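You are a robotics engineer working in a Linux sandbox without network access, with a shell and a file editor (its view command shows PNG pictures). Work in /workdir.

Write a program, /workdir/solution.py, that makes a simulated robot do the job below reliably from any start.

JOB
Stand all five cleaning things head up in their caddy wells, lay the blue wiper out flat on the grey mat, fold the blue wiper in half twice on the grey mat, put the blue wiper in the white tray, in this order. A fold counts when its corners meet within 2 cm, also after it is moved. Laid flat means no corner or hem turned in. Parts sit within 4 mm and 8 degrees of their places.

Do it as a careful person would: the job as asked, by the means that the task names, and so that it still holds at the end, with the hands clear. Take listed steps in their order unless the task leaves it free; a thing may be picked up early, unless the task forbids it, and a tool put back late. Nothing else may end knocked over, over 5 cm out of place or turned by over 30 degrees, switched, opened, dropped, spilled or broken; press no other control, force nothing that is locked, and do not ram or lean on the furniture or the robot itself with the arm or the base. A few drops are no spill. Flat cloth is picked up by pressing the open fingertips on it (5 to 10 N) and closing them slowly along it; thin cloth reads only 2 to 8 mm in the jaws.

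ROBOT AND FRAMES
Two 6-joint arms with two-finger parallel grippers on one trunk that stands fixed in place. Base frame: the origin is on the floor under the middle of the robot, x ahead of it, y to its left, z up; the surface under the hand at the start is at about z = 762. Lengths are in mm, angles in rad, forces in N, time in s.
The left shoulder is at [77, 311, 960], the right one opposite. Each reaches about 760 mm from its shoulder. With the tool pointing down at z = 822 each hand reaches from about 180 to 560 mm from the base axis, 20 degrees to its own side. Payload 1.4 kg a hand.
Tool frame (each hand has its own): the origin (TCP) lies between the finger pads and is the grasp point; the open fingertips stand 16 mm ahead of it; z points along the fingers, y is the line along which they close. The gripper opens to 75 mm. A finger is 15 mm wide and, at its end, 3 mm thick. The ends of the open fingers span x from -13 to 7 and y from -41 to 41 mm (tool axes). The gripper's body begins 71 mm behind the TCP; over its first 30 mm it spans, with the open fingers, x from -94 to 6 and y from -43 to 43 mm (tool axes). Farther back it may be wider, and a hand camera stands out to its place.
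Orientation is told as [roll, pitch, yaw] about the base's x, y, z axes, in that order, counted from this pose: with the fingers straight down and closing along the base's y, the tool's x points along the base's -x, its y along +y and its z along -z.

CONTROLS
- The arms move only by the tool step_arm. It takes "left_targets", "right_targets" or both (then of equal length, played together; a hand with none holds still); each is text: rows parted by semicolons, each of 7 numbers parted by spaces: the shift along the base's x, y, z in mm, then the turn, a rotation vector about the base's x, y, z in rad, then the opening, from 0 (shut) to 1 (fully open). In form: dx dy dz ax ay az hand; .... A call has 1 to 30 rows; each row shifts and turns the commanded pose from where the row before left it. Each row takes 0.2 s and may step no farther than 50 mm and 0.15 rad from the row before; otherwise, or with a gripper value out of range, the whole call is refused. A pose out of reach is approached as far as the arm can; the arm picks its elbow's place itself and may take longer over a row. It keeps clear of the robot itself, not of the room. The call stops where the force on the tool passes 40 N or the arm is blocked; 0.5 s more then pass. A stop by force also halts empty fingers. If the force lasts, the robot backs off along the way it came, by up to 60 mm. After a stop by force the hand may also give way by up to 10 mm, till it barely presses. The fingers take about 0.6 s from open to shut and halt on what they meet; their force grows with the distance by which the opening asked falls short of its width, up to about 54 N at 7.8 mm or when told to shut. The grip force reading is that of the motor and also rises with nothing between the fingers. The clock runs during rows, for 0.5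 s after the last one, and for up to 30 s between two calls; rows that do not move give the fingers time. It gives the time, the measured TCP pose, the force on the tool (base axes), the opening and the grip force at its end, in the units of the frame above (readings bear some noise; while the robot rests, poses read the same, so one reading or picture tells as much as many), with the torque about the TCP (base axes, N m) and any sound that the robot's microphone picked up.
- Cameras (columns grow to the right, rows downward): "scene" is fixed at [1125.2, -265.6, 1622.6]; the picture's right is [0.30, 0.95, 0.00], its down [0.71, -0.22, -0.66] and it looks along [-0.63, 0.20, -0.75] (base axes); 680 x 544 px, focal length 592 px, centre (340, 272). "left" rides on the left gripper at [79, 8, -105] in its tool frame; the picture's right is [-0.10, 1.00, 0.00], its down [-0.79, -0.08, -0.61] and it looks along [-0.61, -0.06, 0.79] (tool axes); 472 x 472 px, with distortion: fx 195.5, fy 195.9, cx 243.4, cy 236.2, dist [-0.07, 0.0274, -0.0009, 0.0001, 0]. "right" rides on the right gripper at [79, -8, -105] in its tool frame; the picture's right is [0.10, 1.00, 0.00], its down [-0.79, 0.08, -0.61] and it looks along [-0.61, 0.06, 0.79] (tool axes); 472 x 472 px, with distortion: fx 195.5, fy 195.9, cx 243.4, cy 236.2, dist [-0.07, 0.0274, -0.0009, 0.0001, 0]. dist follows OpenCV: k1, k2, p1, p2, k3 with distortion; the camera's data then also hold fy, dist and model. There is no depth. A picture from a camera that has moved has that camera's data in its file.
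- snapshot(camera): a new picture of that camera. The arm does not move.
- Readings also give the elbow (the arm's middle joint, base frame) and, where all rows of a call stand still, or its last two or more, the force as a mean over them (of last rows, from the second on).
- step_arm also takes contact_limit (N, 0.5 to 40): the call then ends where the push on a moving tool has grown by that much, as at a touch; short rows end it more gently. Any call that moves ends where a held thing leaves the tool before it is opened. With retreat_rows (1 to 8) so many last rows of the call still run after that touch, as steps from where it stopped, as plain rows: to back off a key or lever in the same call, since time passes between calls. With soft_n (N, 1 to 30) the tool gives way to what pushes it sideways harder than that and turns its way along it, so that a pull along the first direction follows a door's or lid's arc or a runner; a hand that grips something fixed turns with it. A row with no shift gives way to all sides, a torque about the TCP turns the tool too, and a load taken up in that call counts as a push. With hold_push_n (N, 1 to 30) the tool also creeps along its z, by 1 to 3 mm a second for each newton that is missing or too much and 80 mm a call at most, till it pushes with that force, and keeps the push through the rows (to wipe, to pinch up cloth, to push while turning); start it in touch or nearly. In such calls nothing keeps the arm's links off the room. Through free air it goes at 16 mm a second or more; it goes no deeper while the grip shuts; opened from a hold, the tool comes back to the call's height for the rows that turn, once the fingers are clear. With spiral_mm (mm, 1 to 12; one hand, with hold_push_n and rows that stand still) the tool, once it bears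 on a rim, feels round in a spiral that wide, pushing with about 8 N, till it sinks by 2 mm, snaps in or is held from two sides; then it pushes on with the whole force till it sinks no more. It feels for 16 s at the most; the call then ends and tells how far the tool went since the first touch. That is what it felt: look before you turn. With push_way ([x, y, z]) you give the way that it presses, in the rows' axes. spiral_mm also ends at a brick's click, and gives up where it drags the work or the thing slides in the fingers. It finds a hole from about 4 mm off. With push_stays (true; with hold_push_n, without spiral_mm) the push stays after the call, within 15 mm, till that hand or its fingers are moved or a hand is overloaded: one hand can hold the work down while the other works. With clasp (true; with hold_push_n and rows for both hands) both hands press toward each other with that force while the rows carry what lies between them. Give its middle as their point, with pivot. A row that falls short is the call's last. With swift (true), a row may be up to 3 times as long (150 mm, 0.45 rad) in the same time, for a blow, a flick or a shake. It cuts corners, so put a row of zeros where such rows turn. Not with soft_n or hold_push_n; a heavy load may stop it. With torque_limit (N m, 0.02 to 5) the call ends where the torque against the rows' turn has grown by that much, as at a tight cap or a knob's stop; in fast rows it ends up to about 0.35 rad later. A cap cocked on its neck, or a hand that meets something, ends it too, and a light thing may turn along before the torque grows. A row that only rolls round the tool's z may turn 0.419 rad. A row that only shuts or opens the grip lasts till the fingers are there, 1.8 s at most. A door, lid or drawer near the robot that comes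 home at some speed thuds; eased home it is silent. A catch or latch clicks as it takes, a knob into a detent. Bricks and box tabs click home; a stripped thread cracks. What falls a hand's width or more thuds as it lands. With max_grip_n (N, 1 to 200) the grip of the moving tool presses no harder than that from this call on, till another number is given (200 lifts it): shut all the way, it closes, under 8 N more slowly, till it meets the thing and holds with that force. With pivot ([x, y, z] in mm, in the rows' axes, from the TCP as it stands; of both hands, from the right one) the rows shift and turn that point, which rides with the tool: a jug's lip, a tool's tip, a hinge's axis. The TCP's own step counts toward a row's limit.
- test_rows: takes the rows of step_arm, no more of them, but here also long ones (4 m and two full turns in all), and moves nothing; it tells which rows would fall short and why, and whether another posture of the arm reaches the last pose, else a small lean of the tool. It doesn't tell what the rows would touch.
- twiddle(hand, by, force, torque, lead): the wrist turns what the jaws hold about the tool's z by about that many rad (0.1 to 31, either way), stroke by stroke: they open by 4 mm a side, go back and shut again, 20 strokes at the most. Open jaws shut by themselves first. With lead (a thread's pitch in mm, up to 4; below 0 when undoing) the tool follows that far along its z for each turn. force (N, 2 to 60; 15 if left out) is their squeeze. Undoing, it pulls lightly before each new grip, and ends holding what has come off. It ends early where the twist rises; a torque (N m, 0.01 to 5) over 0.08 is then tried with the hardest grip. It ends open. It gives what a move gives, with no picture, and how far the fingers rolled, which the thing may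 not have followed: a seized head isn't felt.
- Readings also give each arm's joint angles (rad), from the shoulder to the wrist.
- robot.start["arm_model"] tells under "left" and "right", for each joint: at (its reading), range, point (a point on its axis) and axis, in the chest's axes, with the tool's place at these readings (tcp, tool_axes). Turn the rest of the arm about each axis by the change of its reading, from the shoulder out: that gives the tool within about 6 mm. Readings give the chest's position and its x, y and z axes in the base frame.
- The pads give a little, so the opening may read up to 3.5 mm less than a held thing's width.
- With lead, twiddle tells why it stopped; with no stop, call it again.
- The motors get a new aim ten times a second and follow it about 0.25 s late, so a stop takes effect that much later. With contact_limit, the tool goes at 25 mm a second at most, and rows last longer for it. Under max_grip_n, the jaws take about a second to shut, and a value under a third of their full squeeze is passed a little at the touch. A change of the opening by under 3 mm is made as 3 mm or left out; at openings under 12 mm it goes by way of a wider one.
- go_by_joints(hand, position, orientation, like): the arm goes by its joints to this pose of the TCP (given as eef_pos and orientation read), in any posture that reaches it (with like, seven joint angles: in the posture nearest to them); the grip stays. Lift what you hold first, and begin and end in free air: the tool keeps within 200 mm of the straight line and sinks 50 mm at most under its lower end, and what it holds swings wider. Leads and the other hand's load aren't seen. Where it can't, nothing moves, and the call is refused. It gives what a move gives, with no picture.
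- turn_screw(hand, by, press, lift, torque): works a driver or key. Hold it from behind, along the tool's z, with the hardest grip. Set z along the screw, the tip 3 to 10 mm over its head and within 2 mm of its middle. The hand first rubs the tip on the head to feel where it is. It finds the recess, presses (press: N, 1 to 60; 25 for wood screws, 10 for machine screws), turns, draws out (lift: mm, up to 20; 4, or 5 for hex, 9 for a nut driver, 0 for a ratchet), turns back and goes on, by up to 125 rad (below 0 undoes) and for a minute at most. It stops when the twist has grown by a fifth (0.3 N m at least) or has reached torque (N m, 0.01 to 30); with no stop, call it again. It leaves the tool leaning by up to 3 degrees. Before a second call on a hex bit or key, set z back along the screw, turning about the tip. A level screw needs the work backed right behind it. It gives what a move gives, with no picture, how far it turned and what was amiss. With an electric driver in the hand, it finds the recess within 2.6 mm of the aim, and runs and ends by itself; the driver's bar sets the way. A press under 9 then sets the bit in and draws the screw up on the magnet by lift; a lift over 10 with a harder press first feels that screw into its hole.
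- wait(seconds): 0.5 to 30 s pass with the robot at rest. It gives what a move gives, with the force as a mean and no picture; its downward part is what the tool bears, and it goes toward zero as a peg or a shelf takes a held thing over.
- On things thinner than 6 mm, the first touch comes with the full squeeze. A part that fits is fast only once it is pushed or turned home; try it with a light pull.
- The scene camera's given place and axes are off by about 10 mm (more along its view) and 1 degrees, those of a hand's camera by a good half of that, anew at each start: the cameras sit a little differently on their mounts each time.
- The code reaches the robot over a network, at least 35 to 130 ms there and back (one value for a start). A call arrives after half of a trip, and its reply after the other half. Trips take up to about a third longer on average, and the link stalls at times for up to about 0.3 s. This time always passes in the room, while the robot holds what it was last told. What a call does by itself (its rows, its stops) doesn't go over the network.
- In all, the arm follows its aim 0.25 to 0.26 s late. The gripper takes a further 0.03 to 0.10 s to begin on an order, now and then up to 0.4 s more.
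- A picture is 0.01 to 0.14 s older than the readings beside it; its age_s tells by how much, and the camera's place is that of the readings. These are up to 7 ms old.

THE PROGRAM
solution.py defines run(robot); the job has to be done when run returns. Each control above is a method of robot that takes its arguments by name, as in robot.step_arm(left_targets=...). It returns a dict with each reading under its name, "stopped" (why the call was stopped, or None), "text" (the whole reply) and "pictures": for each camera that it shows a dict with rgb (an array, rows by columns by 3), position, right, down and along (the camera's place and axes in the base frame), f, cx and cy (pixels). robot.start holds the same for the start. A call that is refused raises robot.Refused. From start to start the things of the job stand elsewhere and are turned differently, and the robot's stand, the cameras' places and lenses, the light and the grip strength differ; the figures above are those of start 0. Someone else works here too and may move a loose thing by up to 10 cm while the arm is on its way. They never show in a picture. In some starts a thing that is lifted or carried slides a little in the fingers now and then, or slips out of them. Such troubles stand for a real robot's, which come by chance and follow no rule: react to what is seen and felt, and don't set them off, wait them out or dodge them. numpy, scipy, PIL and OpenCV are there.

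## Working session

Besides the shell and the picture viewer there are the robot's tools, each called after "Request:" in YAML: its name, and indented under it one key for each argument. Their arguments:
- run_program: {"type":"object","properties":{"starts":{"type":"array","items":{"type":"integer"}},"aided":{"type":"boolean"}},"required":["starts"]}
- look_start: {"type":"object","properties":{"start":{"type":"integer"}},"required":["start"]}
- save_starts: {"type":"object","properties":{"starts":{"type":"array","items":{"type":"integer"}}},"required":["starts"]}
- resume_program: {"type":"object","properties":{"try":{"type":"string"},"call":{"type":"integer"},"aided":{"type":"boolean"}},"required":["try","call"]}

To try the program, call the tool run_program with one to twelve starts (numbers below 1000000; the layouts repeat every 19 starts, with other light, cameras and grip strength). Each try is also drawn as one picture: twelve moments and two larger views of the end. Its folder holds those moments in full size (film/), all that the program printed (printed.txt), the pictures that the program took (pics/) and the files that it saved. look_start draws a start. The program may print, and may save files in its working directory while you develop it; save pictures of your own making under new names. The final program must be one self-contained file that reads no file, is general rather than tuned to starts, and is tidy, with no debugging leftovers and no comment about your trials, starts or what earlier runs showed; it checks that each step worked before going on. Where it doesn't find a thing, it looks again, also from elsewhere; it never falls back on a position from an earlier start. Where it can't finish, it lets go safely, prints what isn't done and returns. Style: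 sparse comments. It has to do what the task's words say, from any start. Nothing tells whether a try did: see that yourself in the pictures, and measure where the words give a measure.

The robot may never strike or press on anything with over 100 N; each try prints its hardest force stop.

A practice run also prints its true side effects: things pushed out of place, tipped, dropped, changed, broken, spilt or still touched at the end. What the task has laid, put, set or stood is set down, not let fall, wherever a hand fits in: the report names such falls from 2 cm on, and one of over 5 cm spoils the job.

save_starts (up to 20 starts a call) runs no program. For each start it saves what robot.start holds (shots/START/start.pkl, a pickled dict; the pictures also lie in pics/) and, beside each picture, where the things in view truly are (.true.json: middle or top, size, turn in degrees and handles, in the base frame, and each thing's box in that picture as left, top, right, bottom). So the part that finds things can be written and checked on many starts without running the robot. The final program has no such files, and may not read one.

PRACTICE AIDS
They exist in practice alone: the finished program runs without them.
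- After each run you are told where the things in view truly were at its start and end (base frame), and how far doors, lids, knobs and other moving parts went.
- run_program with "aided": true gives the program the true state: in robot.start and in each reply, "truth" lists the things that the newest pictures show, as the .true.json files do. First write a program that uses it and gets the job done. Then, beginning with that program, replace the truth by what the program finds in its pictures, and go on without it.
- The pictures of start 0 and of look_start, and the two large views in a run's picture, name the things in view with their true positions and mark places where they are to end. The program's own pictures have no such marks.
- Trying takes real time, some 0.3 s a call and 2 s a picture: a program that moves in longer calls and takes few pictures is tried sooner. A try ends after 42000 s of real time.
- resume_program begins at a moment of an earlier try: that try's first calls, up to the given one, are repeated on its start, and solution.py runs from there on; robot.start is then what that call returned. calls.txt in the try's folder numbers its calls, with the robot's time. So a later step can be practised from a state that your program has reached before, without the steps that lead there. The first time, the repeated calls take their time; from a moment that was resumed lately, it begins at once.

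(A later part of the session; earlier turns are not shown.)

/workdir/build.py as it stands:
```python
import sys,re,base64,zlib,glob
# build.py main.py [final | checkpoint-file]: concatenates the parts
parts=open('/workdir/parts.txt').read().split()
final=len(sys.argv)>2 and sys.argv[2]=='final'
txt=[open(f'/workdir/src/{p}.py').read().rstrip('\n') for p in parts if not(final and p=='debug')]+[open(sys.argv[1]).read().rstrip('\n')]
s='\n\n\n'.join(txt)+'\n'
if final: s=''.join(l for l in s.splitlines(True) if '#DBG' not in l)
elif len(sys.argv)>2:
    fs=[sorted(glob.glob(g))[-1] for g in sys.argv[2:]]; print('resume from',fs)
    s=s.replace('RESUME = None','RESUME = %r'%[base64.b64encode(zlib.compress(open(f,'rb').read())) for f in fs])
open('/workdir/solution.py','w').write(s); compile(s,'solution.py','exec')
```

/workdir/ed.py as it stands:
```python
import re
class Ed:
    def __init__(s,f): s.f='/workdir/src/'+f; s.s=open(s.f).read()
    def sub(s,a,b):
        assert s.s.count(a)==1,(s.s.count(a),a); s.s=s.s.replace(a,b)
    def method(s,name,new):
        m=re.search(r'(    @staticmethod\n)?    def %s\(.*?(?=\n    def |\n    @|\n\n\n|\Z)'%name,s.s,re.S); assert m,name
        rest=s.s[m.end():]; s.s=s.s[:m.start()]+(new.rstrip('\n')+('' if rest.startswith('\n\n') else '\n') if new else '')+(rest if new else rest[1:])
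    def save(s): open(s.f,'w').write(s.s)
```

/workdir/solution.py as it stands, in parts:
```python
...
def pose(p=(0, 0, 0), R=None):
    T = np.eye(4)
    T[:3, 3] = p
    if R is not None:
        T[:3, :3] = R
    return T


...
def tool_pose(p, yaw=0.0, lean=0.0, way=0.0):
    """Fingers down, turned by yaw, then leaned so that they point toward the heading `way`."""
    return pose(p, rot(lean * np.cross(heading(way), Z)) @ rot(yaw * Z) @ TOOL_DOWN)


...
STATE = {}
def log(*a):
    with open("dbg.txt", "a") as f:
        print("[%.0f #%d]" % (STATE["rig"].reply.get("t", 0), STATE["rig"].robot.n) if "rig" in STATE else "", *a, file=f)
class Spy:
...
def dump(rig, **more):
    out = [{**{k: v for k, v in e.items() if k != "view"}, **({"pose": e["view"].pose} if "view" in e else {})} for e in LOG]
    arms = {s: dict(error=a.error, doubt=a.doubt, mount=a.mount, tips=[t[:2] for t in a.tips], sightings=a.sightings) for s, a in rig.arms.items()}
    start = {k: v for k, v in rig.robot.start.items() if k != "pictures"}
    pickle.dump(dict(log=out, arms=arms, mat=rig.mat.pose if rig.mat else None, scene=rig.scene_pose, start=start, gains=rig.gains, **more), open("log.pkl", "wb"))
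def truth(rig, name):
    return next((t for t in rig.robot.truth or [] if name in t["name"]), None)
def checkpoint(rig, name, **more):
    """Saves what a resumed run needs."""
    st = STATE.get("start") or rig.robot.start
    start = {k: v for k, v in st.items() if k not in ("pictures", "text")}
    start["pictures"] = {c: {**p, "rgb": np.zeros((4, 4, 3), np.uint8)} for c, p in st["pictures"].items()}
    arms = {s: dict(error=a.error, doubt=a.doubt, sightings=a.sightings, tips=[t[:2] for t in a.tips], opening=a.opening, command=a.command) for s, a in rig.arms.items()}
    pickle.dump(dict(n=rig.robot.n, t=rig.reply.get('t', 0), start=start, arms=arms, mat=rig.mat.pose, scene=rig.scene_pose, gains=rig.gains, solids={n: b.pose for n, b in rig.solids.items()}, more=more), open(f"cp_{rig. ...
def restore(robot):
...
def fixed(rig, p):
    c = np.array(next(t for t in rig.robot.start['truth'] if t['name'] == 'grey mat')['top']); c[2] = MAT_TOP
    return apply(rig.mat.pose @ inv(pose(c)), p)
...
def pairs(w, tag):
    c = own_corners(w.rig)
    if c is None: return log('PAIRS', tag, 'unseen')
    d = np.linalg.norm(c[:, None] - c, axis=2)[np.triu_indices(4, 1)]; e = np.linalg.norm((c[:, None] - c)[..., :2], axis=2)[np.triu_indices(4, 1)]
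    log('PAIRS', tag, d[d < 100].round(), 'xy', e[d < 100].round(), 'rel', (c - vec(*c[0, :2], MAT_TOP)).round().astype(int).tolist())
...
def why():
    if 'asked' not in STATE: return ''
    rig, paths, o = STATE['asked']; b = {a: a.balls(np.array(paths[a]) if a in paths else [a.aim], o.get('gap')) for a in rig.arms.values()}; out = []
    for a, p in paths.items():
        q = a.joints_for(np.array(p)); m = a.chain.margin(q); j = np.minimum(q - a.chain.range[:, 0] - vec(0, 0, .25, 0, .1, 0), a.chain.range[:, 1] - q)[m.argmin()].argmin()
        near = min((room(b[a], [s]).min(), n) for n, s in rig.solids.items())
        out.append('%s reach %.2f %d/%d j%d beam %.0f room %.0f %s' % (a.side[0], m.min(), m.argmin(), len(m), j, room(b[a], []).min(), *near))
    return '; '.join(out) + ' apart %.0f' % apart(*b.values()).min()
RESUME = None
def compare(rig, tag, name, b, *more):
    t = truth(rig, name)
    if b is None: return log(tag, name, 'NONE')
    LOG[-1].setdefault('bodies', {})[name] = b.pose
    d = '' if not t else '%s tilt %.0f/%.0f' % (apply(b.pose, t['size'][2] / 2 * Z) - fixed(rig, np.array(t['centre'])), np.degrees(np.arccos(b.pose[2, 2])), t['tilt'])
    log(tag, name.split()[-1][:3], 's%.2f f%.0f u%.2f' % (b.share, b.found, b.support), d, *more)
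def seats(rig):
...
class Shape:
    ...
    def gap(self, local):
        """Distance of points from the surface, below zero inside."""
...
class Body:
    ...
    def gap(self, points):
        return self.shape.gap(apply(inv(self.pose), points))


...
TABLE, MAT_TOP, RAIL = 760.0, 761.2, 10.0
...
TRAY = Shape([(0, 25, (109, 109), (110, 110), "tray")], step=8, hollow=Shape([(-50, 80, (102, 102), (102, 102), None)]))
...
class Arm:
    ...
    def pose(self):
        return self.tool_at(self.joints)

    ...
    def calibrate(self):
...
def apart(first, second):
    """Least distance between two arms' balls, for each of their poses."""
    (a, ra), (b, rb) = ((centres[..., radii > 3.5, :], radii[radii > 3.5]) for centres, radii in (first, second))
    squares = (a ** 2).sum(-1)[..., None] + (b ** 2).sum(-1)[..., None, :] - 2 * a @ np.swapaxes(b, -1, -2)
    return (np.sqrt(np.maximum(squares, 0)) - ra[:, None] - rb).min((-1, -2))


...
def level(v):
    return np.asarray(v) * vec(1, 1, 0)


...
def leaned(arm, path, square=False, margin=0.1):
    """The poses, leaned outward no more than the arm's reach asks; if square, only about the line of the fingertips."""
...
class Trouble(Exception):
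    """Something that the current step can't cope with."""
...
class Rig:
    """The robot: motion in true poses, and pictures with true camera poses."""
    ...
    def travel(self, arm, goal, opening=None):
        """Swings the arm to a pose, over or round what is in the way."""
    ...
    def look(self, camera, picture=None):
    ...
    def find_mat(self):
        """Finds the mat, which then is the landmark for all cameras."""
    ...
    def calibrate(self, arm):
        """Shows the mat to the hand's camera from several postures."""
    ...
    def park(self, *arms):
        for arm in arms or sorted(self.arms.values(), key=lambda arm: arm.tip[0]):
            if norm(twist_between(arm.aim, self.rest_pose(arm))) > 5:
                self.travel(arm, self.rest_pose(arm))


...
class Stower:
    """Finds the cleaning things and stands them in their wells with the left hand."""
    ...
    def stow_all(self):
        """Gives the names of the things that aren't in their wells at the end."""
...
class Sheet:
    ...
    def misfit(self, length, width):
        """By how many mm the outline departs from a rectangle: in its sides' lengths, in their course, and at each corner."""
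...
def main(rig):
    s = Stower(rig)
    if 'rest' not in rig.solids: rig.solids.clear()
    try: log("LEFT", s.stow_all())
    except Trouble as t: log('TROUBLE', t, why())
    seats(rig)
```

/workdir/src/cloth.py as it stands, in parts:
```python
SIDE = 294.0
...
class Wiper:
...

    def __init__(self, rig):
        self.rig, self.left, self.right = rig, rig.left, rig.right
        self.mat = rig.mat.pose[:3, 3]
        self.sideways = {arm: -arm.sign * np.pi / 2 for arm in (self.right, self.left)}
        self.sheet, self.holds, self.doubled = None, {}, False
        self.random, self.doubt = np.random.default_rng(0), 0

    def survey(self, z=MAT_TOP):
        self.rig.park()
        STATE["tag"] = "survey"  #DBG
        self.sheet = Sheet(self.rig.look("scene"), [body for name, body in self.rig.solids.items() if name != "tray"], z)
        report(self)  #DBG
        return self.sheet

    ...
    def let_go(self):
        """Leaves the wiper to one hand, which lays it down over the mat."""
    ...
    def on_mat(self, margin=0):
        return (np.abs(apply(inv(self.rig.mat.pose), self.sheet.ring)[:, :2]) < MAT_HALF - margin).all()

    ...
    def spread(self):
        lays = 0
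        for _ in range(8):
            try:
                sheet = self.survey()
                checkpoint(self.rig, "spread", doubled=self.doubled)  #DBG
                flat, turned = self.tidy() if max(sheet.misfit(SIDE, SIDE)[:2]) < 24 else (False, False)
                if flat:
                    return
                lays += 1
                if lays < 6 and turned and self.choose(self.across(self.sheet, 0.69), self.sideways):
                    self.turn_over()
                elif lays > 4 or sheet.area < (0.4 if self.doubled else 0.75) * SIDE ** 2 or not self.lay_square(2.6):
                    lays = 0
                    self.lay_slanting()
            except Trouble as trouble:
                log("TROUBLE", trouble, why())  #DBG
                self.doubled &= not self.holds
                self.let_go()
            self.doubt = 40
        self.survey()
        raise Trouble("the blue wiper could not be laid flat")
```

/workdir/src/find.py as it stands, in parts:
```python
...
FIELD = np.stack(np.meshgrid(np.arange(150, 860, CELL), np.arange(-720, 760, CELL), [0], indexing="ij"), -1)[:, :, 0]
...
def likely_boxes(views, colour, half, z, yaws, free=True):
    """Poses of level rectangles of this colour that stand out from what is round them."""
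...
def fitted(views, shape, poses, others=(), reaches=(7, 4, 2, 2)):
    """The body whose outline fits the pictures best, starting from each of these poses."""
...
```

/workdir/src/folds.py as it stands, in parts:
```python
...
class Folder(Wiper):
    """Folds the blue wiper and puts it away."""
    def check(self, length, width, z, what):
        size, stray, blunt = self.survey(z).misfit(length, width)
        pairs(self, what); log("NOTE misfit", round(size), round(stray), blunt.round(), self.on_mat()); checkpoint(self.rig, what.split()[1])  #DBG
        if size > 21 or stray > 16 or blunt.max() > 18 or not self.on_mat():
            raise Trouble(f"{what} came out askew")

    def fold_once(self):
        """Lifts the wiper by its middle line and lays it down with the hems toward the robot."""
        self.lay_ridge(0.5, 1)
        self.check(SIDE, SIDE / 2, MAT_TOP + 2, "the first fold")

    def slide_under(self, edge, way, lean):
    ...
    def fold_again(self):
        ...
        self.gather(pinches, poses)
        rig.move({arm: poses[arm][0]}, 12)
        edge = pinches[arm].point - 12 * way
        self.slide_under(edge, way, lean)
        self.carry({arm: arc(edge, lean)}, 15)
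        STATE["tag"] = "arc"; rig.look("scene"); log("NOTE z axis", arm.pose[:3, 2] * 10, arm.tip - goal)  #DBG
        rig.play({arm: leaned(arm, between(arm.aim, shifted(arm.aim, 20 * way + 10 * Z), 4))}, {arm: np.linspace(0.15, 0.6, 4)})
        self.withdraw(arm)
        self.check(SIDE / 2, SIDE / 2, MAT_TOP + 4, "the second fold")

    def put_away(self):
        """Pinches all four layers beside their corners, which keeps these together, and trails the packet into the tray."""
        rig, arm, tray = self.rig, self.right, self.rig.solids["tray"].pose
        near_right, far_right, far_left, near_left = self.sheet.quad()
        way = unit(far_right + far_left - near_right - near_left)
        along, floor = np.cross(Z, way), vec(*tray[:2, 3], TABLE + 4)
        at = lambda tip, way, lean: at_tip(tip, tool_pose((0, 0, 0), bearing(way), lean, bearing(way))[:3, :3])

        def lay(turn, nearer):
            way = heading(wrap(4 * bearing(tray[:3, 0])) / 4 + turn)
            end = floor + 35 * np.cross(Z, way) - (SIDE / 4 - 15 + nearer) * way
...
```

```bash
cd /workdir && cat >> src/find.py <<'E'


def locate_tray(rig):
    arm, views, beside = rig.right, [], rig.mat.gap(FIELD + MAT_TOP * Z) > 5
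    for place in (None, tool_pose((480, -330, 970), 0, 0.4, 0), tool_pose((480, -150, 970), -0.8, 0.4, -0.8)):
        if place is not None:
            rig.travel(arm, leaned(arm, place)[0])
        views.append(rig.look("scene" if place is None else arm.side))
        tray = fitted(views, TRAY, likely_boxes(views, "tray", (110, 110), TABLE + 12, np.arange(18) * np.pi / 36, beside))
        compare(rig, "tray", "wiper tray", tray) if 0 else log("tray", tray and "%.2f" % tray.share, tray and truth(rig, "wiper tray") and level(tray.pose[:3, 3] - fixed(rig, truth(rig, "wiper tray")["top"])))  #DBG
        if tray and tray.share > 0.45:
            rig.solids["tray"] = tray
            return tray.pose
    raise Trouble("the white tray isn't in sight")
E
cat > src/main.py <<'E'
def prepare(rig):
    """Finds the mat and the tray, and measures both arms against the mat."""
    if not rig.find_mat():
        rig.park()
        if not rig.find_mat():
            raise Trouble("the grey mat isn't in sight")
    rig.park(rig.left)
    for arm in (rig.right, rig.left):
        rig.calibrate(arm)
        e = arm.error; log(arm.side, len(arm.sightings), len(arm.tips), np.degrees(e[:6]), e[6:9], np.degrees(e[9:12]), e[12:15], np.degrees(e[15:18]))  #DBG
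        rig.park(arm)
    locate_tray(rig)
    checkpoint(rig, "cal")  #DBG


def work(rig, undone):
    """Does the job, striking each step off the list once the pictures show it done."""
    if not RESUME: prepare(rig)  #DBG
    if "stage" not in STATE.get("more", {}): left = Stower(rig).stow_all(); log("LEFT", left); seats(rig)  #DBG
    else: left = []  #DBG
    """  #DBG
    prepare(rig)
    left = Stower(rig).stow_all()
    """  #DBG
    if left:
        raise Trouble("not in the caddy: " + ", ".join(left))
    del undone[0]
    folder = Folder(rig)
    folder.__dict__.update(STATE.get("more", {}))  #DBG
    try:
        folder.finish()
    finally:
        del undone[:folder.stage]


def run(robot):
    undone = ["standing the cleaning things in their wells", "laying the blue wiper out flat", "the first fold",
              "the second fold", "putting the blue wiper in the tray"]
    rig, STATE["more"] = restore(robot) if RESUME else (Rig(Spy(robot)), {})  #DBG
    """  #DBG
    rig = Rig(robot)
    """  #DBG
    try:
        work(rig, undone)
    except (Trouble, robot.Refused) as trouble:
        print(f"Stopped: {trouble}.")
        log("TROUBLE END", trouble, why())  #DBG
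        with suppress(Trouble, robot.Refused):
            rig.park()
    except Exception: import traceback; log(traceback.format_exc()[-700:]); print("EXCEPTION")  #DBG
    log("NOTE END", len(undone)); dump(rig)  #DBG
    print("Not done: " + "; ".join(undone) + "." if undone else "The job is done.")
E
cat > /tmp/e.py <<'E'
from ed import Ed
e=Ed('folds.py')
e.method('check','''    def __init__(self, rig):
        super().__init__(rig)
        self.stage = 0

    def folded(self, times):
        """Whether the wiper lies on the mat with the outline that so many folds give."""
        size, stray, blunt = self.survey(MAT_TOP + 2 * times).misfit(SIDE / times, SIDE / 2)
        pairs(self, times); log("NOTE misfit", round(size), round(stray), blunt.round(), self.on_mat())  #DBG
        return size < 21 and stray < 16 and blunt.max() < 18 and self.on_mat()
''')
e.sub('''        self.check(SIDE, SIDE / 2, MAT_TOP + 2, "the first fold")
''','''        if not self.folded(1):
            raise Trouble("the first fold came out askew")
''')
e.sub('''        self.check(SIDE / 2, SIDE / 2, MAT_TOP + 4, "the second fold")
''','''        if not self.folded(2):
            raise Trouble("the second fold came out askew")
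''')
e.sub('self.rig.solids["tray"].pose','locate_tray(self.rig)')
e.s+='''
    def finish(self):
        """Goes through the stages; one that fails is tried again, or all of them if the folds have come apart."""
        stages, setbacks = (self.spread, self.fold_once, self.fold_again, self.put_away), 0
        if self.stage: self.survey(MAT_TOP + 2 * self.stage - 2)  #DBG
        while self.stage < len(stages):
            checkpoint(self.rig, "stage%d" % self.stage, stage=self.stage)  #DBG
            try:
                stages[self.stage]()
                self.stage += 1
            except Trouble as trouble:  #DBG
                log("TROUBLE SETBACK", trouble, why())  #DBG
                """  #DBG
            except Trouble:
                """  #DBG
                self.let_go()
                setbacks += 1
                if setbacks > STATE.get("setbacks", 2) or not self.stage: raise  #DBG
                if setbacks > 6 or not self.stage:
                    raise
                if self.stage < 2 or not self.folded(self.stage - 1):
                    self.stage = 0
'''
e.save()
e=Ed('cloth.py')
e.sub('checkpoint(self.rig, "spread", doubled=self.doubled)','checkpoint(self.rig, "spread", doubled=self.doubled, stage=0)')
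e.save()
E
PYTHONPATH=. python3 /tmp/e.py; cat > m.sh <<'E'
#!/bin/bash
# m.sh [final | checkpoints...] builds the real program (dev build unless final)
python3 /workdir/build.py /workdir/src/main.py "$@"
E
chmod +x m.sh; ./m.sh final && python3 -c "
import solution" && wc solution.py && tail -45 solution.py; ./m.sh
```

```text
  2214  14465 115528 solution.py
                setbacks += 1
                if setbacks > 6 or not self.stage:
                    raise
                if self.stage < 2 or not self.folded(self.stage - 1):
                    self.stage = 0


def prepare(rig):
    """Finds the mat and the tray, and measures both arms against the mat."""
    if not rig.find_mat():
        rig.park()
        if not rig.find_mat():
            raise Trouble("the grey mat isn't in sight")
    rig.park(rig.left)
    for arm in (rig.right, rig.left):
        rig.calibrate(arm)
        rig.park(arm)
    locate_tray(rig)


def work(rig, undone):
    """Does the job, striking each step off the list once the pictures show it done."""
    prepare(rig)
    left = Stower(rig).stow_all()
    if left:
        raise Trouble("not in the caddy: " + ", ".join(left))
    del undone[0]
    folder = Folder(rig)
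    try:
        folder.finish()
    finally:
        del undone[:folder.stage]


def run(robot):
    undone = ["standing the cleaning things in their wells", "laying the blue wiper out flat", "the first fold",
              "the second fold", "putting the blue wiper in the tray"]
    rig = Rig(robot)
    try:
        work(rig, undone)
    except (Trouble, robot.Refused) as trouble:
        print(f"Stopped: {trouble}.")
        with suppress(Trouble, robot.Refused):
            rig.park()
    print("Not done: " + "; ".join(undone) + "." if undone else "The job is done.")
```

Request:
run_program:
  starts: [38,39,40,41,42,43,44,47,50,51,54,56]
  aided: true

```text
start 38: the program ran to its end; ended at 743 s after 404 calls; force stops 0; side effects: none; picture: runs/098_start38/film.png
truly, at the start (base frame, mm): cleaning caddy middle [390.0, 441.0, 778.0], turned -166.0 degrees; alcohol dispenser middle [415.0, 206.0, 806.0], turned 11.0 degrees; swab tube middle [405.0, 326.0, 803.0], turned 45.0 degrees; flux pen middle [266.0, 281.0, 767.0], turned 1.0 degrees; board brush middle [335.0, 279.0, 776.0], turned 3.0 degrees; cleaning gel bottle middle [536.0, 252.0, 804.0], turned 68.0 degrees; blue wiper middle [356.0, -339.0, 783.0], its own corners [[290.0, -286.0, 769.0], [348.0, -405.0, 761.0], [368.0, -409.0, 761.0], [383.0, -223.0, 763.0]], 27% lying open; grey mat top [455.0, -50.0, 762.0], turned -90.0 degrees; wiper tray top [600.0, -375.0, 764.0], turned -90.0 degrees; white tray middle [600.0, -375.0, 772.0], turned -90.0 degrees
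truly, at the end (base frame, mm): cleaning caddy middle [389.0, 441.0, 778.0], turned -166.0 degrees; alcohol dispenser middle [464.0, 459.0, 812.0], turned 24.0 degrees; swab tube middle [412.0, 447.0, 809.0], turned 133.0 degrees; flux pen middle [375.0, 438.0, 826.0], turned 10.0 degrees; board brush middle [344.0, 429.0, 830.0], turned -166.0 degrees; cleaning gel bottle middle [307.0, 420.0, 810.0], turned -23.0 degrees; blue wiper middle [591.0, -350.0, 776.0], its own corners [[543.0, -297.0, 768.0], [554.0, -304.0, 765.0], [536.0, -287.0, 770.0], [542.0, -290.0, 770.0]], 21% lying open; grey mat top [455.0, -50.0, 762.0], turned -90.0 degrees; wiper tray top [600.0, -375.0, 764.0], turned -90.0 degrees; white tray middle [600.0, -375.0, 772.0], turned -90.0 degrees
The job is done.

start 39: the program ran to its end; ended at 1808 s after 1033 calls; force stops 0; side effects: none; picture: runs/098_start39/film.png
truly, at the start (base frame, mm): cleaning caddy middle [528.0, 207.0, 779.0], turned 106.0 degrees; alcohol dispenser middle [410.0, 150.0, 806.0], turned -85.0 degrees; swab tube middle [412.0, 240.0, 803.0], turned -127.0 degrees; flux pen middle [236.0, 288.0, 767.0], turned 164.0 degrees; board brush middle [334.0, 226.0, 776.0], turned 0.0 degrees; cleaning gel bottle middle [347.0, 129.0, 804.0], turned -113.0 degrees; blue wiper middle [314.0, -441.0, 784.0], its own corners [[269.0, -379.0, 762.0], [291.0, -492.0, 772.0], [319.0, -508.0, 761.0], [362.0, -343.0, 761.0]], 23% lying open; grey mat top [455.0, -100.0, 762.0], turned -90.0 degrees; wiper tray top [635.0, -425.0, 764.0], turned -83.0 degrees
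truly, at the end (base frame, mm): cleaning caddy middle [528.0, 207.0, 779.0], turned 106.0 degrees; alcohol dispenser middle [548.0, 136.0, 814.0], turned -129.0 degrees; swab tube middle [534.0, 185.0, 810.0], turned 98.0 degrees; flux pen middle [523.0, 222.0, 827.0], turned -92.0 degrees; board brush middle [514.0, 254.0, 831.0], turned 106.0 degrees; cleaning gel bottle middle [504.0, 290.0, 810.0], turned -157.0 degrees; blue wiper middle [354.0, -232.0, 782.0], its own corners [[318.0, -170.0, 771.0], [372.0, -132.0, 762.0], [430.0, -208.0, 763.0], [377.0, -231.0, 790.0]], 19% lying open; grey mat top [455.0, -100.0, 762.0], turned -90.0 degrees; wiper tray top [635.0, -425.0, 764.0], turned -83.0 degrees
Stopped: the blue wiper could not be laid flat.
Not done: laying the blue wiper out flat; the first fold; the second fold; putting the blue wiper in the tray.

start 40: the program ran to its end; ended at 406 s after 222 calls; force stops 0; side effects: none; picture: runs/098_start40/film.png
truly, at the start (base frame, mm): cleaning caddy middle [510.0, 219.0, 779.0], turned 111.0 degrees; alcohol dispenser middle [398.0, 198.0, 806.0], turned 71.0 degrees; swab tube middle [389.0, 267.0, 803.0], turned -8.0 degrees; flux pen middle [243.0, 273.0, 777.0], turned -3.0 degrees; board brush middle [286.0, 276.0, 776.0], turned 0.0 degrees; cleaning gel bottle middle [275.0, 395.0, 804.0], turned 142.0 degrees; blue wiper middle [301.0, -392.0, 778.0], its own corners [[234.0, -342.0, 761.0], [266.0, -470.0, 788.0], [317.0, -462.0, 772.0], [351.0, -276.0, 761.0]], 30% lying open; grey mat top [405.0, -50.0, 762.0], turned -90.0 degrees; wiper tray top [571.0, -380.0, 764.0], turned -95.0 degrees; white plastic bag middle [631.0, 561.0, 788.0]; white tray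 middle [571.0, -380.0, 772.0], turned -95.0 degrees
truly, at the end (base frame, mm): cleaning caddy middle [510.0, 219.0, 779.0], turned 111.0 degrees; alcohol dispenser middle [343.0, 11.0, 808.0], turned 26.0 degrees; swab tube middle [520.0, 197.0, 810.0], turned -107.0 degrees; flux pen middle [506.0, 233.0, 827.0], turned 77.0 degrees; board brush middle [493.0, 265.0, 831.0], turned 111.0 degrees; cleaning gel bottle middle [479.0, 299.0, 810.0], turned -47.0 degrees; blue wiper middle [301.0, -392.0, 778.0], its own corners [[234.0, -342.0, 761.0], [266.0, -470.0, 788.0], [317.0, -462.0, 772.0], [351.0, -276.0, 761.0]], 30% lying open; grey mat top [405.0, -50.0, 762.0], turned -90.0 degrees; wiper tray top [571.0, -380.0, 764.0], turned -95.0 degrees; white tray middle [571.0, -380.0, 772.0], turned -95.0 degrees
Stopped: not in the caddy: alcohol dispenser.
Not done: standing the cleaning things in their wells; laying the blue wiper out flat; the first fold; the second fold; putting the blue wiper in the tray.

start 41: the program ran to its end; ended at 1085 s after 606 calls; force stops 0; side effects: none; picture: runs/098_start41/film.png
truly, at the start (base frame, mm): cleaning caddy middle [514.0, 508.0, 778.0], turned 103.0 degrees; alcohol dispenser middle [524.0, 282.0, 806.0], turned -141.0 degrees; swab tube middle [413.0, 513.0, 803.0], turned -1.0 degrees; flux pen middle [347.0, 408.0, 767.0], turned 15.0 degrees; board brush middle [293.0, 379.0, 776.0], turned 3.0 degrees; cleaning gel bottle middle [409.0, 344.0, 804.0], turned 85.0 degrees; blue wiper middle [289.0, -260.0, 779.0], its own corners [[230.0, -208.0, 761.0], [260.0, -343.0, 761.0], [331.0, -325.0, 774.0], [337.0, -153.0, 761.0]], 27% lying open; grey mat top [405.0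, 50.0, 762.0], turned -90.0 degrees; wiper tray top [628.0, -277.0, 764.0], turned -88.0 degrees
truly, at the end (base frame, mm): cleaning caddy middle [514.0, 508.0, 778.0], turned 103.0 degrees; alcohol dispenser middle [531.0, 434.0, 812.0], turned -128.0 degrees; swab tube middle [520.0, 485.0, 809.0], turned 28.0 degrees; flux pen middle [511.0, 522.0, 826.0], turned 99.0 degrees; board brush middle [503.0, 555.0, 830.0], turned 103.0 degrees; cleaning gel bottle middle [494.0, 591.0, 810.0], turned -143.0 degrees; blue wiper middle [450.0, -220.0, 779.0], its own corners [[556.0, -153.0, 762.0], [490.0, -257.0, 761.0], [520.0, -221.0, 788.0], [297.0, -247.0, 761.0]], 29% lying open; grey mat top [405.0, 50.0, 762.0], turned -90.0 degrees; wiper tray top [628.0, -277.0, 764.0], turned -88.0 degrees
Stopped: the blue wiper could not be laid flat.
Not done: laying the blue wiper out flat; the first fold; the second fold; putting the blue wiper in the tray.

start 42: the program ran to its end; ended at 1186 s after 635 calls; force stops 0; side effects: none; picture: runs/098_start42/film.png
truly, at the start (base frame, mm): cleaning caddy middle [582.0, 373.0, 778.0], turned -88.0 degrees; alcohol dispenser middle [486.0, 301.0, 806.0], turned -71.0 degrees; swab tube middle [470.0, 513.0, 803.0], turned -132.0 degrees; flux pen middle [312.0, 366.0, 767.0], turned -5.0 degrees; board brush middle [386.0, 376.0, 776.0], turned 0.0 degrees; cleaning gel bottle middle [720.0, 378.0, 804.0], turned -149.0 degrees; blue wiper middle [402.0, -250.0, 780.0], its own corners [[353.0, -205.0, 762.0], [352.0, -314.0, 782.0], [437.0, -320.0, 772.0], [475.0, -178.0, 761.0]], 25% lying open; grey mat top [505.0, 50.0, 762.0], turned -90.0 degrees; wiper tray top [668.0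, -266.0, 764.0], turned -86.0 degrees
truly, at the end (base frame, mm): cleaning caddy middle [578.0, 373.0, 778.0], turned -87.0 degrees; alcohol dispenser middle [574.0, 448.0, 812.0], turned -8.0 degrees; swab tube middle [577.0, 397.0, 809.0], turned -99.0 degrees; flux pen middle [579.0, 359.0, 826.0], turned 89.0 degrees; board brush middle [581.0, 326.0, 830.0], turned 93.0 degrees; cleaning gel bottle middle [582.0, 287.0, 810.0], turned -145.0 degrees; blue wiper middle [494.0, 26.0, 764.0], its own corners [[347.0, -114.0, 763.0], [627.0, -127.0, 763.0], [646.0, 164.0, 764.0], [369.0, 168.0, 775.0]], 97% lying open; grey mat top [505.0, 50.0, 762.0], turned -90.0 degrees; wiper tray top [668.0, -266.0, 764.0], turned -86.0 degrees
Stopped: the blue wiper could not be laid flat.
Not done: laying the blue wiper out flat; the first fold; the second fold; putting the blue wiper in the tray.

start 43: the program ran to its end; ended at 1340 s after 696 calls; force stops 0; side effects: none; picture: runs/098_start43/film.png
truly, at the start (base frame, mm): cleaning caddy middle [617.0, 363.0, 778.0], turned 118.0 degrees; alcohol dispenser middle [532.0, 200.0, 808.0], turned 84.0 degrees; swab tube middle [348.0, 455.0, 803.0], turned -98.0 degrees; flux pen middle [433.0, 408.0, 767.0], turned 12.0 degrees; board brush middle [386.0, 326.0, 776.0], turned 0.0 degrees; cleaning gel bottle middle [488.0, 325.0, 804.0], turned 19.0 degrees; blue wiper middle [406.0, -305.0, 781.0], its own corners [[349.0, -243.0, 763.0], [373.0, -376.0, 776.0], [420.0, -378.0, 782.0], [451.0, -212.0, 761.0]], 26% lying open; grey mat top [505.0, 0.0, 762.0], turned -90.0 degrees; wiper tray top [650.0, -325.0, 764.0], turned -90.0 degrees
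truly, at the end (base frame, mm): cleaning caddy middle [616.0, 362.0, 778.0], turned 117.0 degrees; alcohol dispenser middle [650.0, 295.0, 812.0], turned 141.0 degrees; swab tube middle [627.0, 341.0, 809.0], turned -55.0 degrees; flux pen middle [610.0, 374.0, 826.0], turned -36.0 degrees; board brush middle [593.0, 404.0, 830.0], turned 117.0 degrees; cleaning gel bottle middle [576.0, 438.0, 810.0], turned 29.0 degrees; blue wiper middle [457.0, -71.0, 779.0], its own corners [[415.0, 18.0, 763.0], [526.0, 14.0, 767.0], [406.0, -15.0, 763.0], [481.0, -102.0, 773.0]], 24% lying open; grey mat top [505.0, 0.0, 762.0], turned -90.0 degrees; wiper tray top [650.0, -325.0, 764.0], turned -90.0 degrees
Stopped: the blue wiper could not be laid flat.
Not done: laying the blue wiper out flat; the first fold; the second fold; putting the blue wiper in the tray.

start 44: the program did not end by itself; ended at 154 s after 84 calls; force stops 0; side effects: none; picture: runs/098_start44/film.png
truly, at the start (base frame, mm): cleaning caddy middle [584.0, 328.0, 778.0], turned 80.0 degrees; alcohol dispenser middle [381.0, 247.0, 806.0], turned -101.0 degrees; swab tube middle [445.0, 327.0, 803.0], turned 68.0 degrees; flux pen middle [197.0, 372.0, 768.0], turned -179.0 degrees; board brush middle [283.0, 325.0, 776.0], turned -1.0 degrees; cleaning gel bottle middle [290.0, 440.0, 804.0], turned 176.0 degrees; blue wiper middle [300.0, -296.0, 782.0], its own corners [[245.0, -243.0, 761.0], [271.0, -364.0, 768.0], [301.0, -360.0, 782.0], [360.0, -226.0, 760.0]], 27% lying open; grey mat top [405.0, 0.0, 762.0], turned -90.0 degrees; wiper tray top [564.0, -329.0, 764.0], turned -85.0 degrees; white tray middle [564.0, -329.0, 772.0], turned -85.0 degrees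; white plastic bag middle [631.0, 611.0, 788.0]
truly, at the end (base frame, mm): cleaning caddy middle [583.0, 328.0, 778.0], turned 80.0 degrees; alcohol dispenser middle [381.0, 247.0, 806.0], turned -101.0 degrees; swab tube middle [445.0, 327.0, 803.0], turned 68.0 degrees; flux pen middle [197.0, 372.0, 768.0], turned -179.0 degrees; board brush middle [283.0, 325.0, 776.0], turned -1.0 degrees; cleaning gel bottle middle [597.0, 412.0, 810.0], turned 121.0 degrees; blue wiper middle [300.0, -296.0, 782.0], its own corners [[245.0, -243.0, 761.0], [271.0, -364.0, 768.0], [301.0, -360.0, 782.0], [360.0, -226.0, 760.0]], 27% lying open; grey mat top [405.0, 0.0, 762.0], turned -90.0 degrees; wiper tray top [564.0, -329.0, 764.0], turned -85.0 degrees; white plastic bag middle [631.0, 611.0, 788.0]; cloth pouch middle [736.0, 561.0, 780.0]; maroon pouch middle [901.0, 496.0, 771.0]; bench wiper middle [849.0, 151.0, 763.0], its own corners [[1036.0, 6.0, 763.0], [993.0, 327.0, 765.0], [673.0, 291.0, 763.0], [716.0, -30.0, 764.0]], 100% lying open; white tray middle [564.0, -329.0, 772.0], turned -85.0 degrees; display module middle [866.0, 681.0, 766.0], turned 85.0 degrees; cardboard offcut middle [868.0, 678.0, 761.0], turned 90.0 degrees

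start 47: the program ran to its end; ended at 612 s after 333 calls; force stops 0; side effects: none; picture: runs/098_start47/film.png
truly, at the start (base frame, mm): cleaning caddy middle [579.0, 476.0, 778.0], turned 77.0 degrees; alcohol dispenser middle [437.0, 350.0, 806.0], turned -117.0 degrees; swab tube middle [455.0, 484.0, 803.0], turned -92.0 degrees; flux pen middle [294.0, 432.0, 777.0], turned 0.0 degrees; board brush middle [336.0, 425.0, 776.0], turned 0.0 degrees; cleaning gel bottle middle [435.0, 537.0, 804.0], turned -179.0 degrees; blue wiper middle [342.0, -263.0, 778.0], its own corners [[302.0, -216.0, 766.0], [286.0, -331.0, 761.0], [356.0, -329.0, 803.0], [406.0, -142.0, 761.0]], 32% lying open; grey mat top [455.0, 100.0, 762.0], turned -90.0 degrees; wiper tray top [611.0, -239.0, 764.0], turned -89.0 degrees
truly, at the end (base frame, mm): cleaning caddy middle [579.0, 476.0, 778.0], turned 77.0 degrees; alcohol dispenser middle [561.0, 401.0, 812.0], turned -54.0 degrees; swab tube middle [574.0, 453.0, 809.0], turned -89.0 degrees; flux pen middle [582.0, 489.0, 826.0], turned 89.0 degrees; board brush middle [589.0, 522.0, 830.0], turned 77.0 degrees; cleaning gel bottle middle [598.0, 560.0, 810.0], turned -87.0 degrees; blue wiper middle [620.0, -211.0, 773.0], its own corners [[525.0, -201.0, 804.0], [663.0, -143.0, 774.0], [685.0, -139.0, 782.0], [525.0, -160.0, 765.0]], 26% lying open; grey mat top [455.0, 100.0, 762.0], turned -90.0 degrees; wiper tray top [611.0, -239.0, 764.0], turned -89.0 degrees
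The job is done.

start 50: the program ran to its end; ended at 1101 s after 614 calls; force stops 0; side effects: none; picture: runs/098_start50/film.png
truly, at the start (base frame, mm): cleaning caddy middle [523.0, 305.0, 778.0], turned 11.0 degrees; alcohol dispenser middle [367.0, 309.0, 806.0], turned -94.0 degrees; swab tube middle [335.0, 511.0, 803.0], turned 27.0 degrees; flux pen middle [207.0, 398.0, 767.0], turned 1.0 degrees; board brush middle [283.0, 380.0, 776.0], turned 1.0 degrees; cleaning gel bottle middle [512.0, 434.0, 804.0], turned -21.0 degrees; blue wiper middle [291.0, -291.0, 780.0], its own corners [[228.0, -257.0, 761.0], [277.0, -384.0, 767.0], [318.0, -355.0, 779.0], [305.0, -166.0, 761.0]], 27% lying open; grey mat top [405.0, 50.0, 762.0], turned -90.0 degrees; wiper tray top [582.0, -269.0, 764.0], turned -82.0 degrees; white tray middle [582.0, -269.0, 772.0], turned -82.0 degrees
truly, at the end (base frame, mm): cleaning caddy middle [523.0, 305.0, 778.0], turned 11.0 degrees; alcohol dispenser middle [448.0, 291.0, 812.0], turned 142.0 degrees; swab tube middle [500.0, 300.0, 809.0], turned 23.0 degrees; flux pen middle [537.0, 308.0, 826.0], turned 59.0 degrees; board brush middle [569.0, 315.0, 830.0], turned 11.0 degrees; cleaning gel bottle middle [607.0, 322.0, 810.0], turned 38.0 degrees; blue wiper middle [577.0, -241.0, 778.0], its own corners [[557.0, -214.0, 765.0], [539.0, -225.0, 765.0], [485.0, -198.0, 765.0], [576.0, -284.0, 764.0]], 23% lying open; grey mat top [405.0, 50.0, 762.0], turned -90.0 degrees; wiper tray top [582.0, -269.0, 764.0], turned -82.0 degrees; white tray middle [582.0, -269.0, 772.0], turned -82.0 degrees
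The job is done.

start 51: the program ran to its end; ended at 864 s after 490 calls; force stops 0; side effects: none; picture: runs/098_start51/film.png
truly, at the start (base frame, mm): cleaning caddy middle [657.0, 316.0, 778.0], turned -65.0 degrees; alcohol dispenser middle [515.0, 245.0, 806.0], turned -79.0 degrees; swab tube middle [537.0, 345.0, 803.0], turned 89.0 degrees; flux pen middle [469.0, 361.0, 767.0], turned -5.0 degrees; board brush middle [380.0, 331.0, 776.0], turned -2.0 degrees; cleaning gel bottle middle [382.0, 481.0, 804.0], turned 139.0 degrees; blue wiper middle [385.0, -301.0, 778.0], its own corners [[336.0, -234.0, 761.0], [346.0, -344.0, 770.0], [442.0, -408.0, 760.0], [436.0, -193.0, 763.0]], 35% lying open; grey mat top [505.0, 0.0, 762.0], turned -90.0 degrees; wiper tray top [699.0, -325.0, 764.0], turned -97.0 degrees
truly, at the end (base frame, mm): cleaning caddy middle [655.0, 316.0, 778.0], turned -64.0 degrees; alcohol dispenser middle [620.0, 384.0, 812.0], turned -129.0 degrees; swab tube middle [644.0, 337.0, 809.0], turned 39.0 degrees; flux pen middle [661.0, 304.0, 826.0], turned 52.0 degrees; board brush middle [676.0, 273.0, 830.0], turned 118.0 degrees; cleaning gel bottle middle [692.0, 239.0, 810.0], turned 105.0 degrees; blue wiper middle [490.0, -27.0, 764.0], its own corners [[622.0, 129.0, 763.0], [395.0, 34.0, 781.0], [344.0, -174.0, 763.0], [642.0, -164.0, 763.0]], 92% lying open; grey mat top [505.0, 0.0, 762.0], turned -90.0 degrees; wiper tray top [699.0, -325.0, 764.0], turned -97.0 degrees
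Stopped: the blue wiper could not be laid flat.
Not done: laying the blue wiper out flat; the first fold; the second fold; putting the blue wiper in the tray.

start 54: the program ran to its end; ended at 470 s after 278 calls; force stops 0; side effects: none; picture: runs/098_start54/film.png
truly, at the start (base frame, mm): cleaning caddy middle [650.0, 264.0, 778.0], turned -40.0 degrees; alcohol dispenser middle [470.0, 150.0, 806.0], turned -97.0 degrees; swab tube middle [450.0, 335.0, 803.0], turned 86.0 degrees; flux pen middle [345.0, 228.0, 777.0], turned 0.0 degrees; board brush middle [386.0, 226.0, 776.0], turned 0.0 degrees; cleaning gel bottle middle [448.0, 217.0, 804.0], turned 139.0 degrees; blue wiper middle [395.0, -436.0, 780.0], its own corners [[340.0, -368.0, 761.0], [327.0, -489.0, 783.0], [388.0, -508.0, 766.0], [476.0, -382.0, 761.0]], 28% lying open; grey mat top [505.0, -100.0, 762.0], turned -90.0 degrees; wiper tray top [650.0, -425.0, 764.0], turned -90.0 degrees
truly, at the end (base frame, mm): cleaning caddy middle [659.0, 280.0, 778.0], turned -51.0 degrees; alcohol dispenser middle [453.0, -60.0, 784.0], turned -166.0 degrees; swab tube middle [644.0, 297.0, 809.0], turned 81.0 degrees; flux pen middle [669.0, 268.0, 826.0], turned -38.0 degrees; board brush middle [690.0, 242.0, 830.0], turned 130.0 degrees; cleaning gel bottle middle [714.0, 213.0, 810.0], turned 84.0 degrees; blue wiper middle [395.0, -436.0, 780.0], its own corners [[340.0, -368.0, 761.0], [327.0, -489.0, 783.0], [388.0, -508.0, 766.0], [476.0, -382.0, 761.0]], 28% lying open; grey mat top [505.0, -100.0, 762.0], turned -90.0 degrees; wiper tray top [650.0, -425.0, 764.0], turned -90.0 degrees; white tray middle [650.0, -425.0, 772.0], turned -90.0 degrees
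Stopped: not in the caddy: alcohol dispenser.
Not done: standing the cleaning things in their wells; laying the blue wiper out flat; the first fold; the second fold; putting the blue wiper in the tray.

start 56: the program ran to its end; ended at 1247 s after 678 calls; force stops 0; side effects: none; picture: runs/098_start56/film.png
truly, at the start (base frame, mm): cleaning caddy middle [602.0, 142.0, 778.0], turned 5.0 degrees; alcohol dispenser middle [447.0, 157.0, 806.0], turned -103.0 degrees; swab tube middle [250.0, 204.0, 803.0], turned 105.0 degrees; flux pen middle [294.0, 232.0, 777.0], turned 0.0 degrees; board brush middle [336.0, 226.0, 776.0], turned 0.0 degrees; cleaning gel bottle middle [555.0, 218.0, 804.0], turned -17.0 degrees; blue wiper middle [324.0, -412.0, 777.0], its own corners [[278.0, -359.0, 761.0], [263.0, -479.0, 793.0], [315.0, -481.0, 766.0], [412.0, -351.0, 761.0]], 29% lying open; grey mat top [455.0, -100.0, 762.0], turned -90.0 degrees; wiper tray top [618.0, -421.0, 764.0], turned -95.0 degrees; white tray middle [618.0, -421.0, 772.0], turned -95.0 degrees; white plastic bag middle [681.0, 511.0, 788.0]
truly, at the end (base frame, mm): cleaning caddy middle [602.0, 141.0, 778.0], turned 5.0 degrees; alcohol dispenser middle [526.0, 135.0, 812.0], turned -9.0 degrees; swab tube middle [577.0, 139.0, 809.0], turned -166.0 degrees; flux pen middle [615.0, 143.0, 826.0], turned 41.0 degrees; board brush middle [649.0, 146.0, 830.0], turned 5.0 degrees; cleaning gel bottle middle [687.0, 149.0, 810.0], turned -28.0 degrees; blue wiper middle [607.0, -418.0, 775.0], its own corners [[557.0, -351.0, 765.0], [552.0, -349.0, 766.0], [541.0, -364.0, 766.0], [578.0, -350.0, 765.0]], 21% lying open; grey mat top [455.0, -100.0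, 762.0], turned -90.0 degrees; wiper tray top [617.0, -443.0, 764.0], turned -92.0 degrees; white tray middle [617.0, -443.0, 772.0], turned -92.0 degrees
The job is done.
```

```bash
cd /workdir
python3 lt.py 098; tail -3 runs/098_start44/dbg.txt; cat runs/098_start44/printed.txt; tail -3 runs/098_start44/calls.txt | cut -c1-200
```

```text
38(L0): |63 bot |84 tub |105 dis |126 pen>-0 stood[0,0,0] |156 pen x x |193 bru t426 LEFT [] seats ok
39(L1): |60 dis |81 tub (#83 confirm tub s0.71 f70 u0.78[0,8,-1]) (#85 confirm tub s0.68 f147 u0.78[-1,7,0]) |102 pen |123 bot |144 bru t344 LEFT [] seats ok
40(L2): |63 bot |84 bru |105 pen |126 tub |147 dis #158 !the alcohol dispenser has slipped in the fingers #162 !ORT l reach 0.46 0/6 j3 beam 149 room 45 caddy apart 300 #164 stop: the force on the tool changed by as much as was asked; the  (#176 locate dis s0.08 f18 u0.35[6,-8,34] LOST) (#185 locate dis s0.15 f62 u0.20[180,149,24] LOST) (#194 locate dis s0.10 f19 u0.17[191,140,14] LOST) (#203 locate dis s0.14 f60 u0.20[179,149,24] LOST) (#212 locate dis s0.12 f22 u0.13[188,139,13] LOST) (#221 locate dis s0.15 f62 u0.20[180,149,23] LOST) t396 LEFT ['alcohol dispenser'] [('dis', '-58', '230', '1', '0')]
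41(L3): |63 bot rim[2,1,4] |84 bru |105 pen |126 tub |147 dis t314 LEFT [] seats ok
42(L4): |63 dis slid[3,0,6] W3 |87 tub |110 bot |131 pen>-0 stood[0,0,0] home5 |161 pen x rim[1,-1,-4] x |202 bru t454 LEFT [] seats ok
43(L5): |63 dis (#67 confirm dis s0.26 f87 u0.68[7,-3,-3]) #67 !the alcohol dispenser isn't where it was seen |78 tub |101 bot x x |138 pen |161 bru x |190 dis (#194 confirm dis s0.35 f122 u0.76[6,-2,0]) slid[2,0,-5] cad[-8,3,-2] t391 LEFT [] seats ok
44(L6): |63 bot
47(L9): |63 bot rim[2,2,5] |84 bru |105 pen |126 tub |147 dis t340 LEFT [] seats ok
50(L12): |63 dis |84 bot |105 bru b0.9 c4.3 x rim[0,0,-9] x |146 pen>0 b1.5 c5.9 stood[0,0,0] |176 pen at[0,-1,4] |197 tub t453 LEFT [] seats ok
51(L13): |63 tub rim[3,0,5] |84 dis rim[3,0,5] |105 pen |126 bot rim[1,0,5] |147 bru t333 LEFT [] seats ok
54(L16): |63 bot slid[8,0,8] slid[3,0,2] |88 bru |113 pen |134 tub rim[2,1,5] |155 dis cad[-13,-5,1] #167 !the caddy isn't where it was seen slid[9,0,-6] slid[5,0,-5] stood[7,4,2] home20 stood[5,3,1] home21 stood[5,4,1] home20 stood[6,4,1] home17 slid[4,0,3] stood[4,2,1] home8 cad[12,20,3] (#232 locate dis s0.11 f26 u0.29[2,8,28] LOST) (#241 locate dis s0.08 f35 u0.19[156,393,26] LOST) (#250 locate dis s0.08 f13 u0.19[158,398,27] LOST) (#259 locate dis s0.09 f40 u0.19[155,391,27] LOST) (#268 locate dis s0.10 f16 u0.17[158,394,28] LOST) (#277 locate dis s0.10 f42 u0.19[156,391,26] LOST) t461 LEFT ['alcohol dispenser'] [('dis', '211', '-374', '-22', '90')]
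56(L18): |60 bot slid[1,0,-4] W6 |84 bru>1 b1.2 c5.6 stood[2,2,0] home5 |114 bru home-4 |135 pen b1.2 c4.9 rim[2,1,6] x |164 tub |185 dis t424 LEFT [] seats ok
[144 #79] rim [ 0.3  0.8 -0.4] way [-0.9 -0.3  0. ] 0.0 ease 8.0 angle 0.24
[148 #80] in [ -3.8   1.1 -12.9] [-2.4 -0.7 -0.7]
[150 #81] home [-3.1  0.3 -0.6] [-2.4 -0.2  1.8]
82 151.4 s step_arm
83 152.4 s step_arm
84 154.2 s step_arm
```

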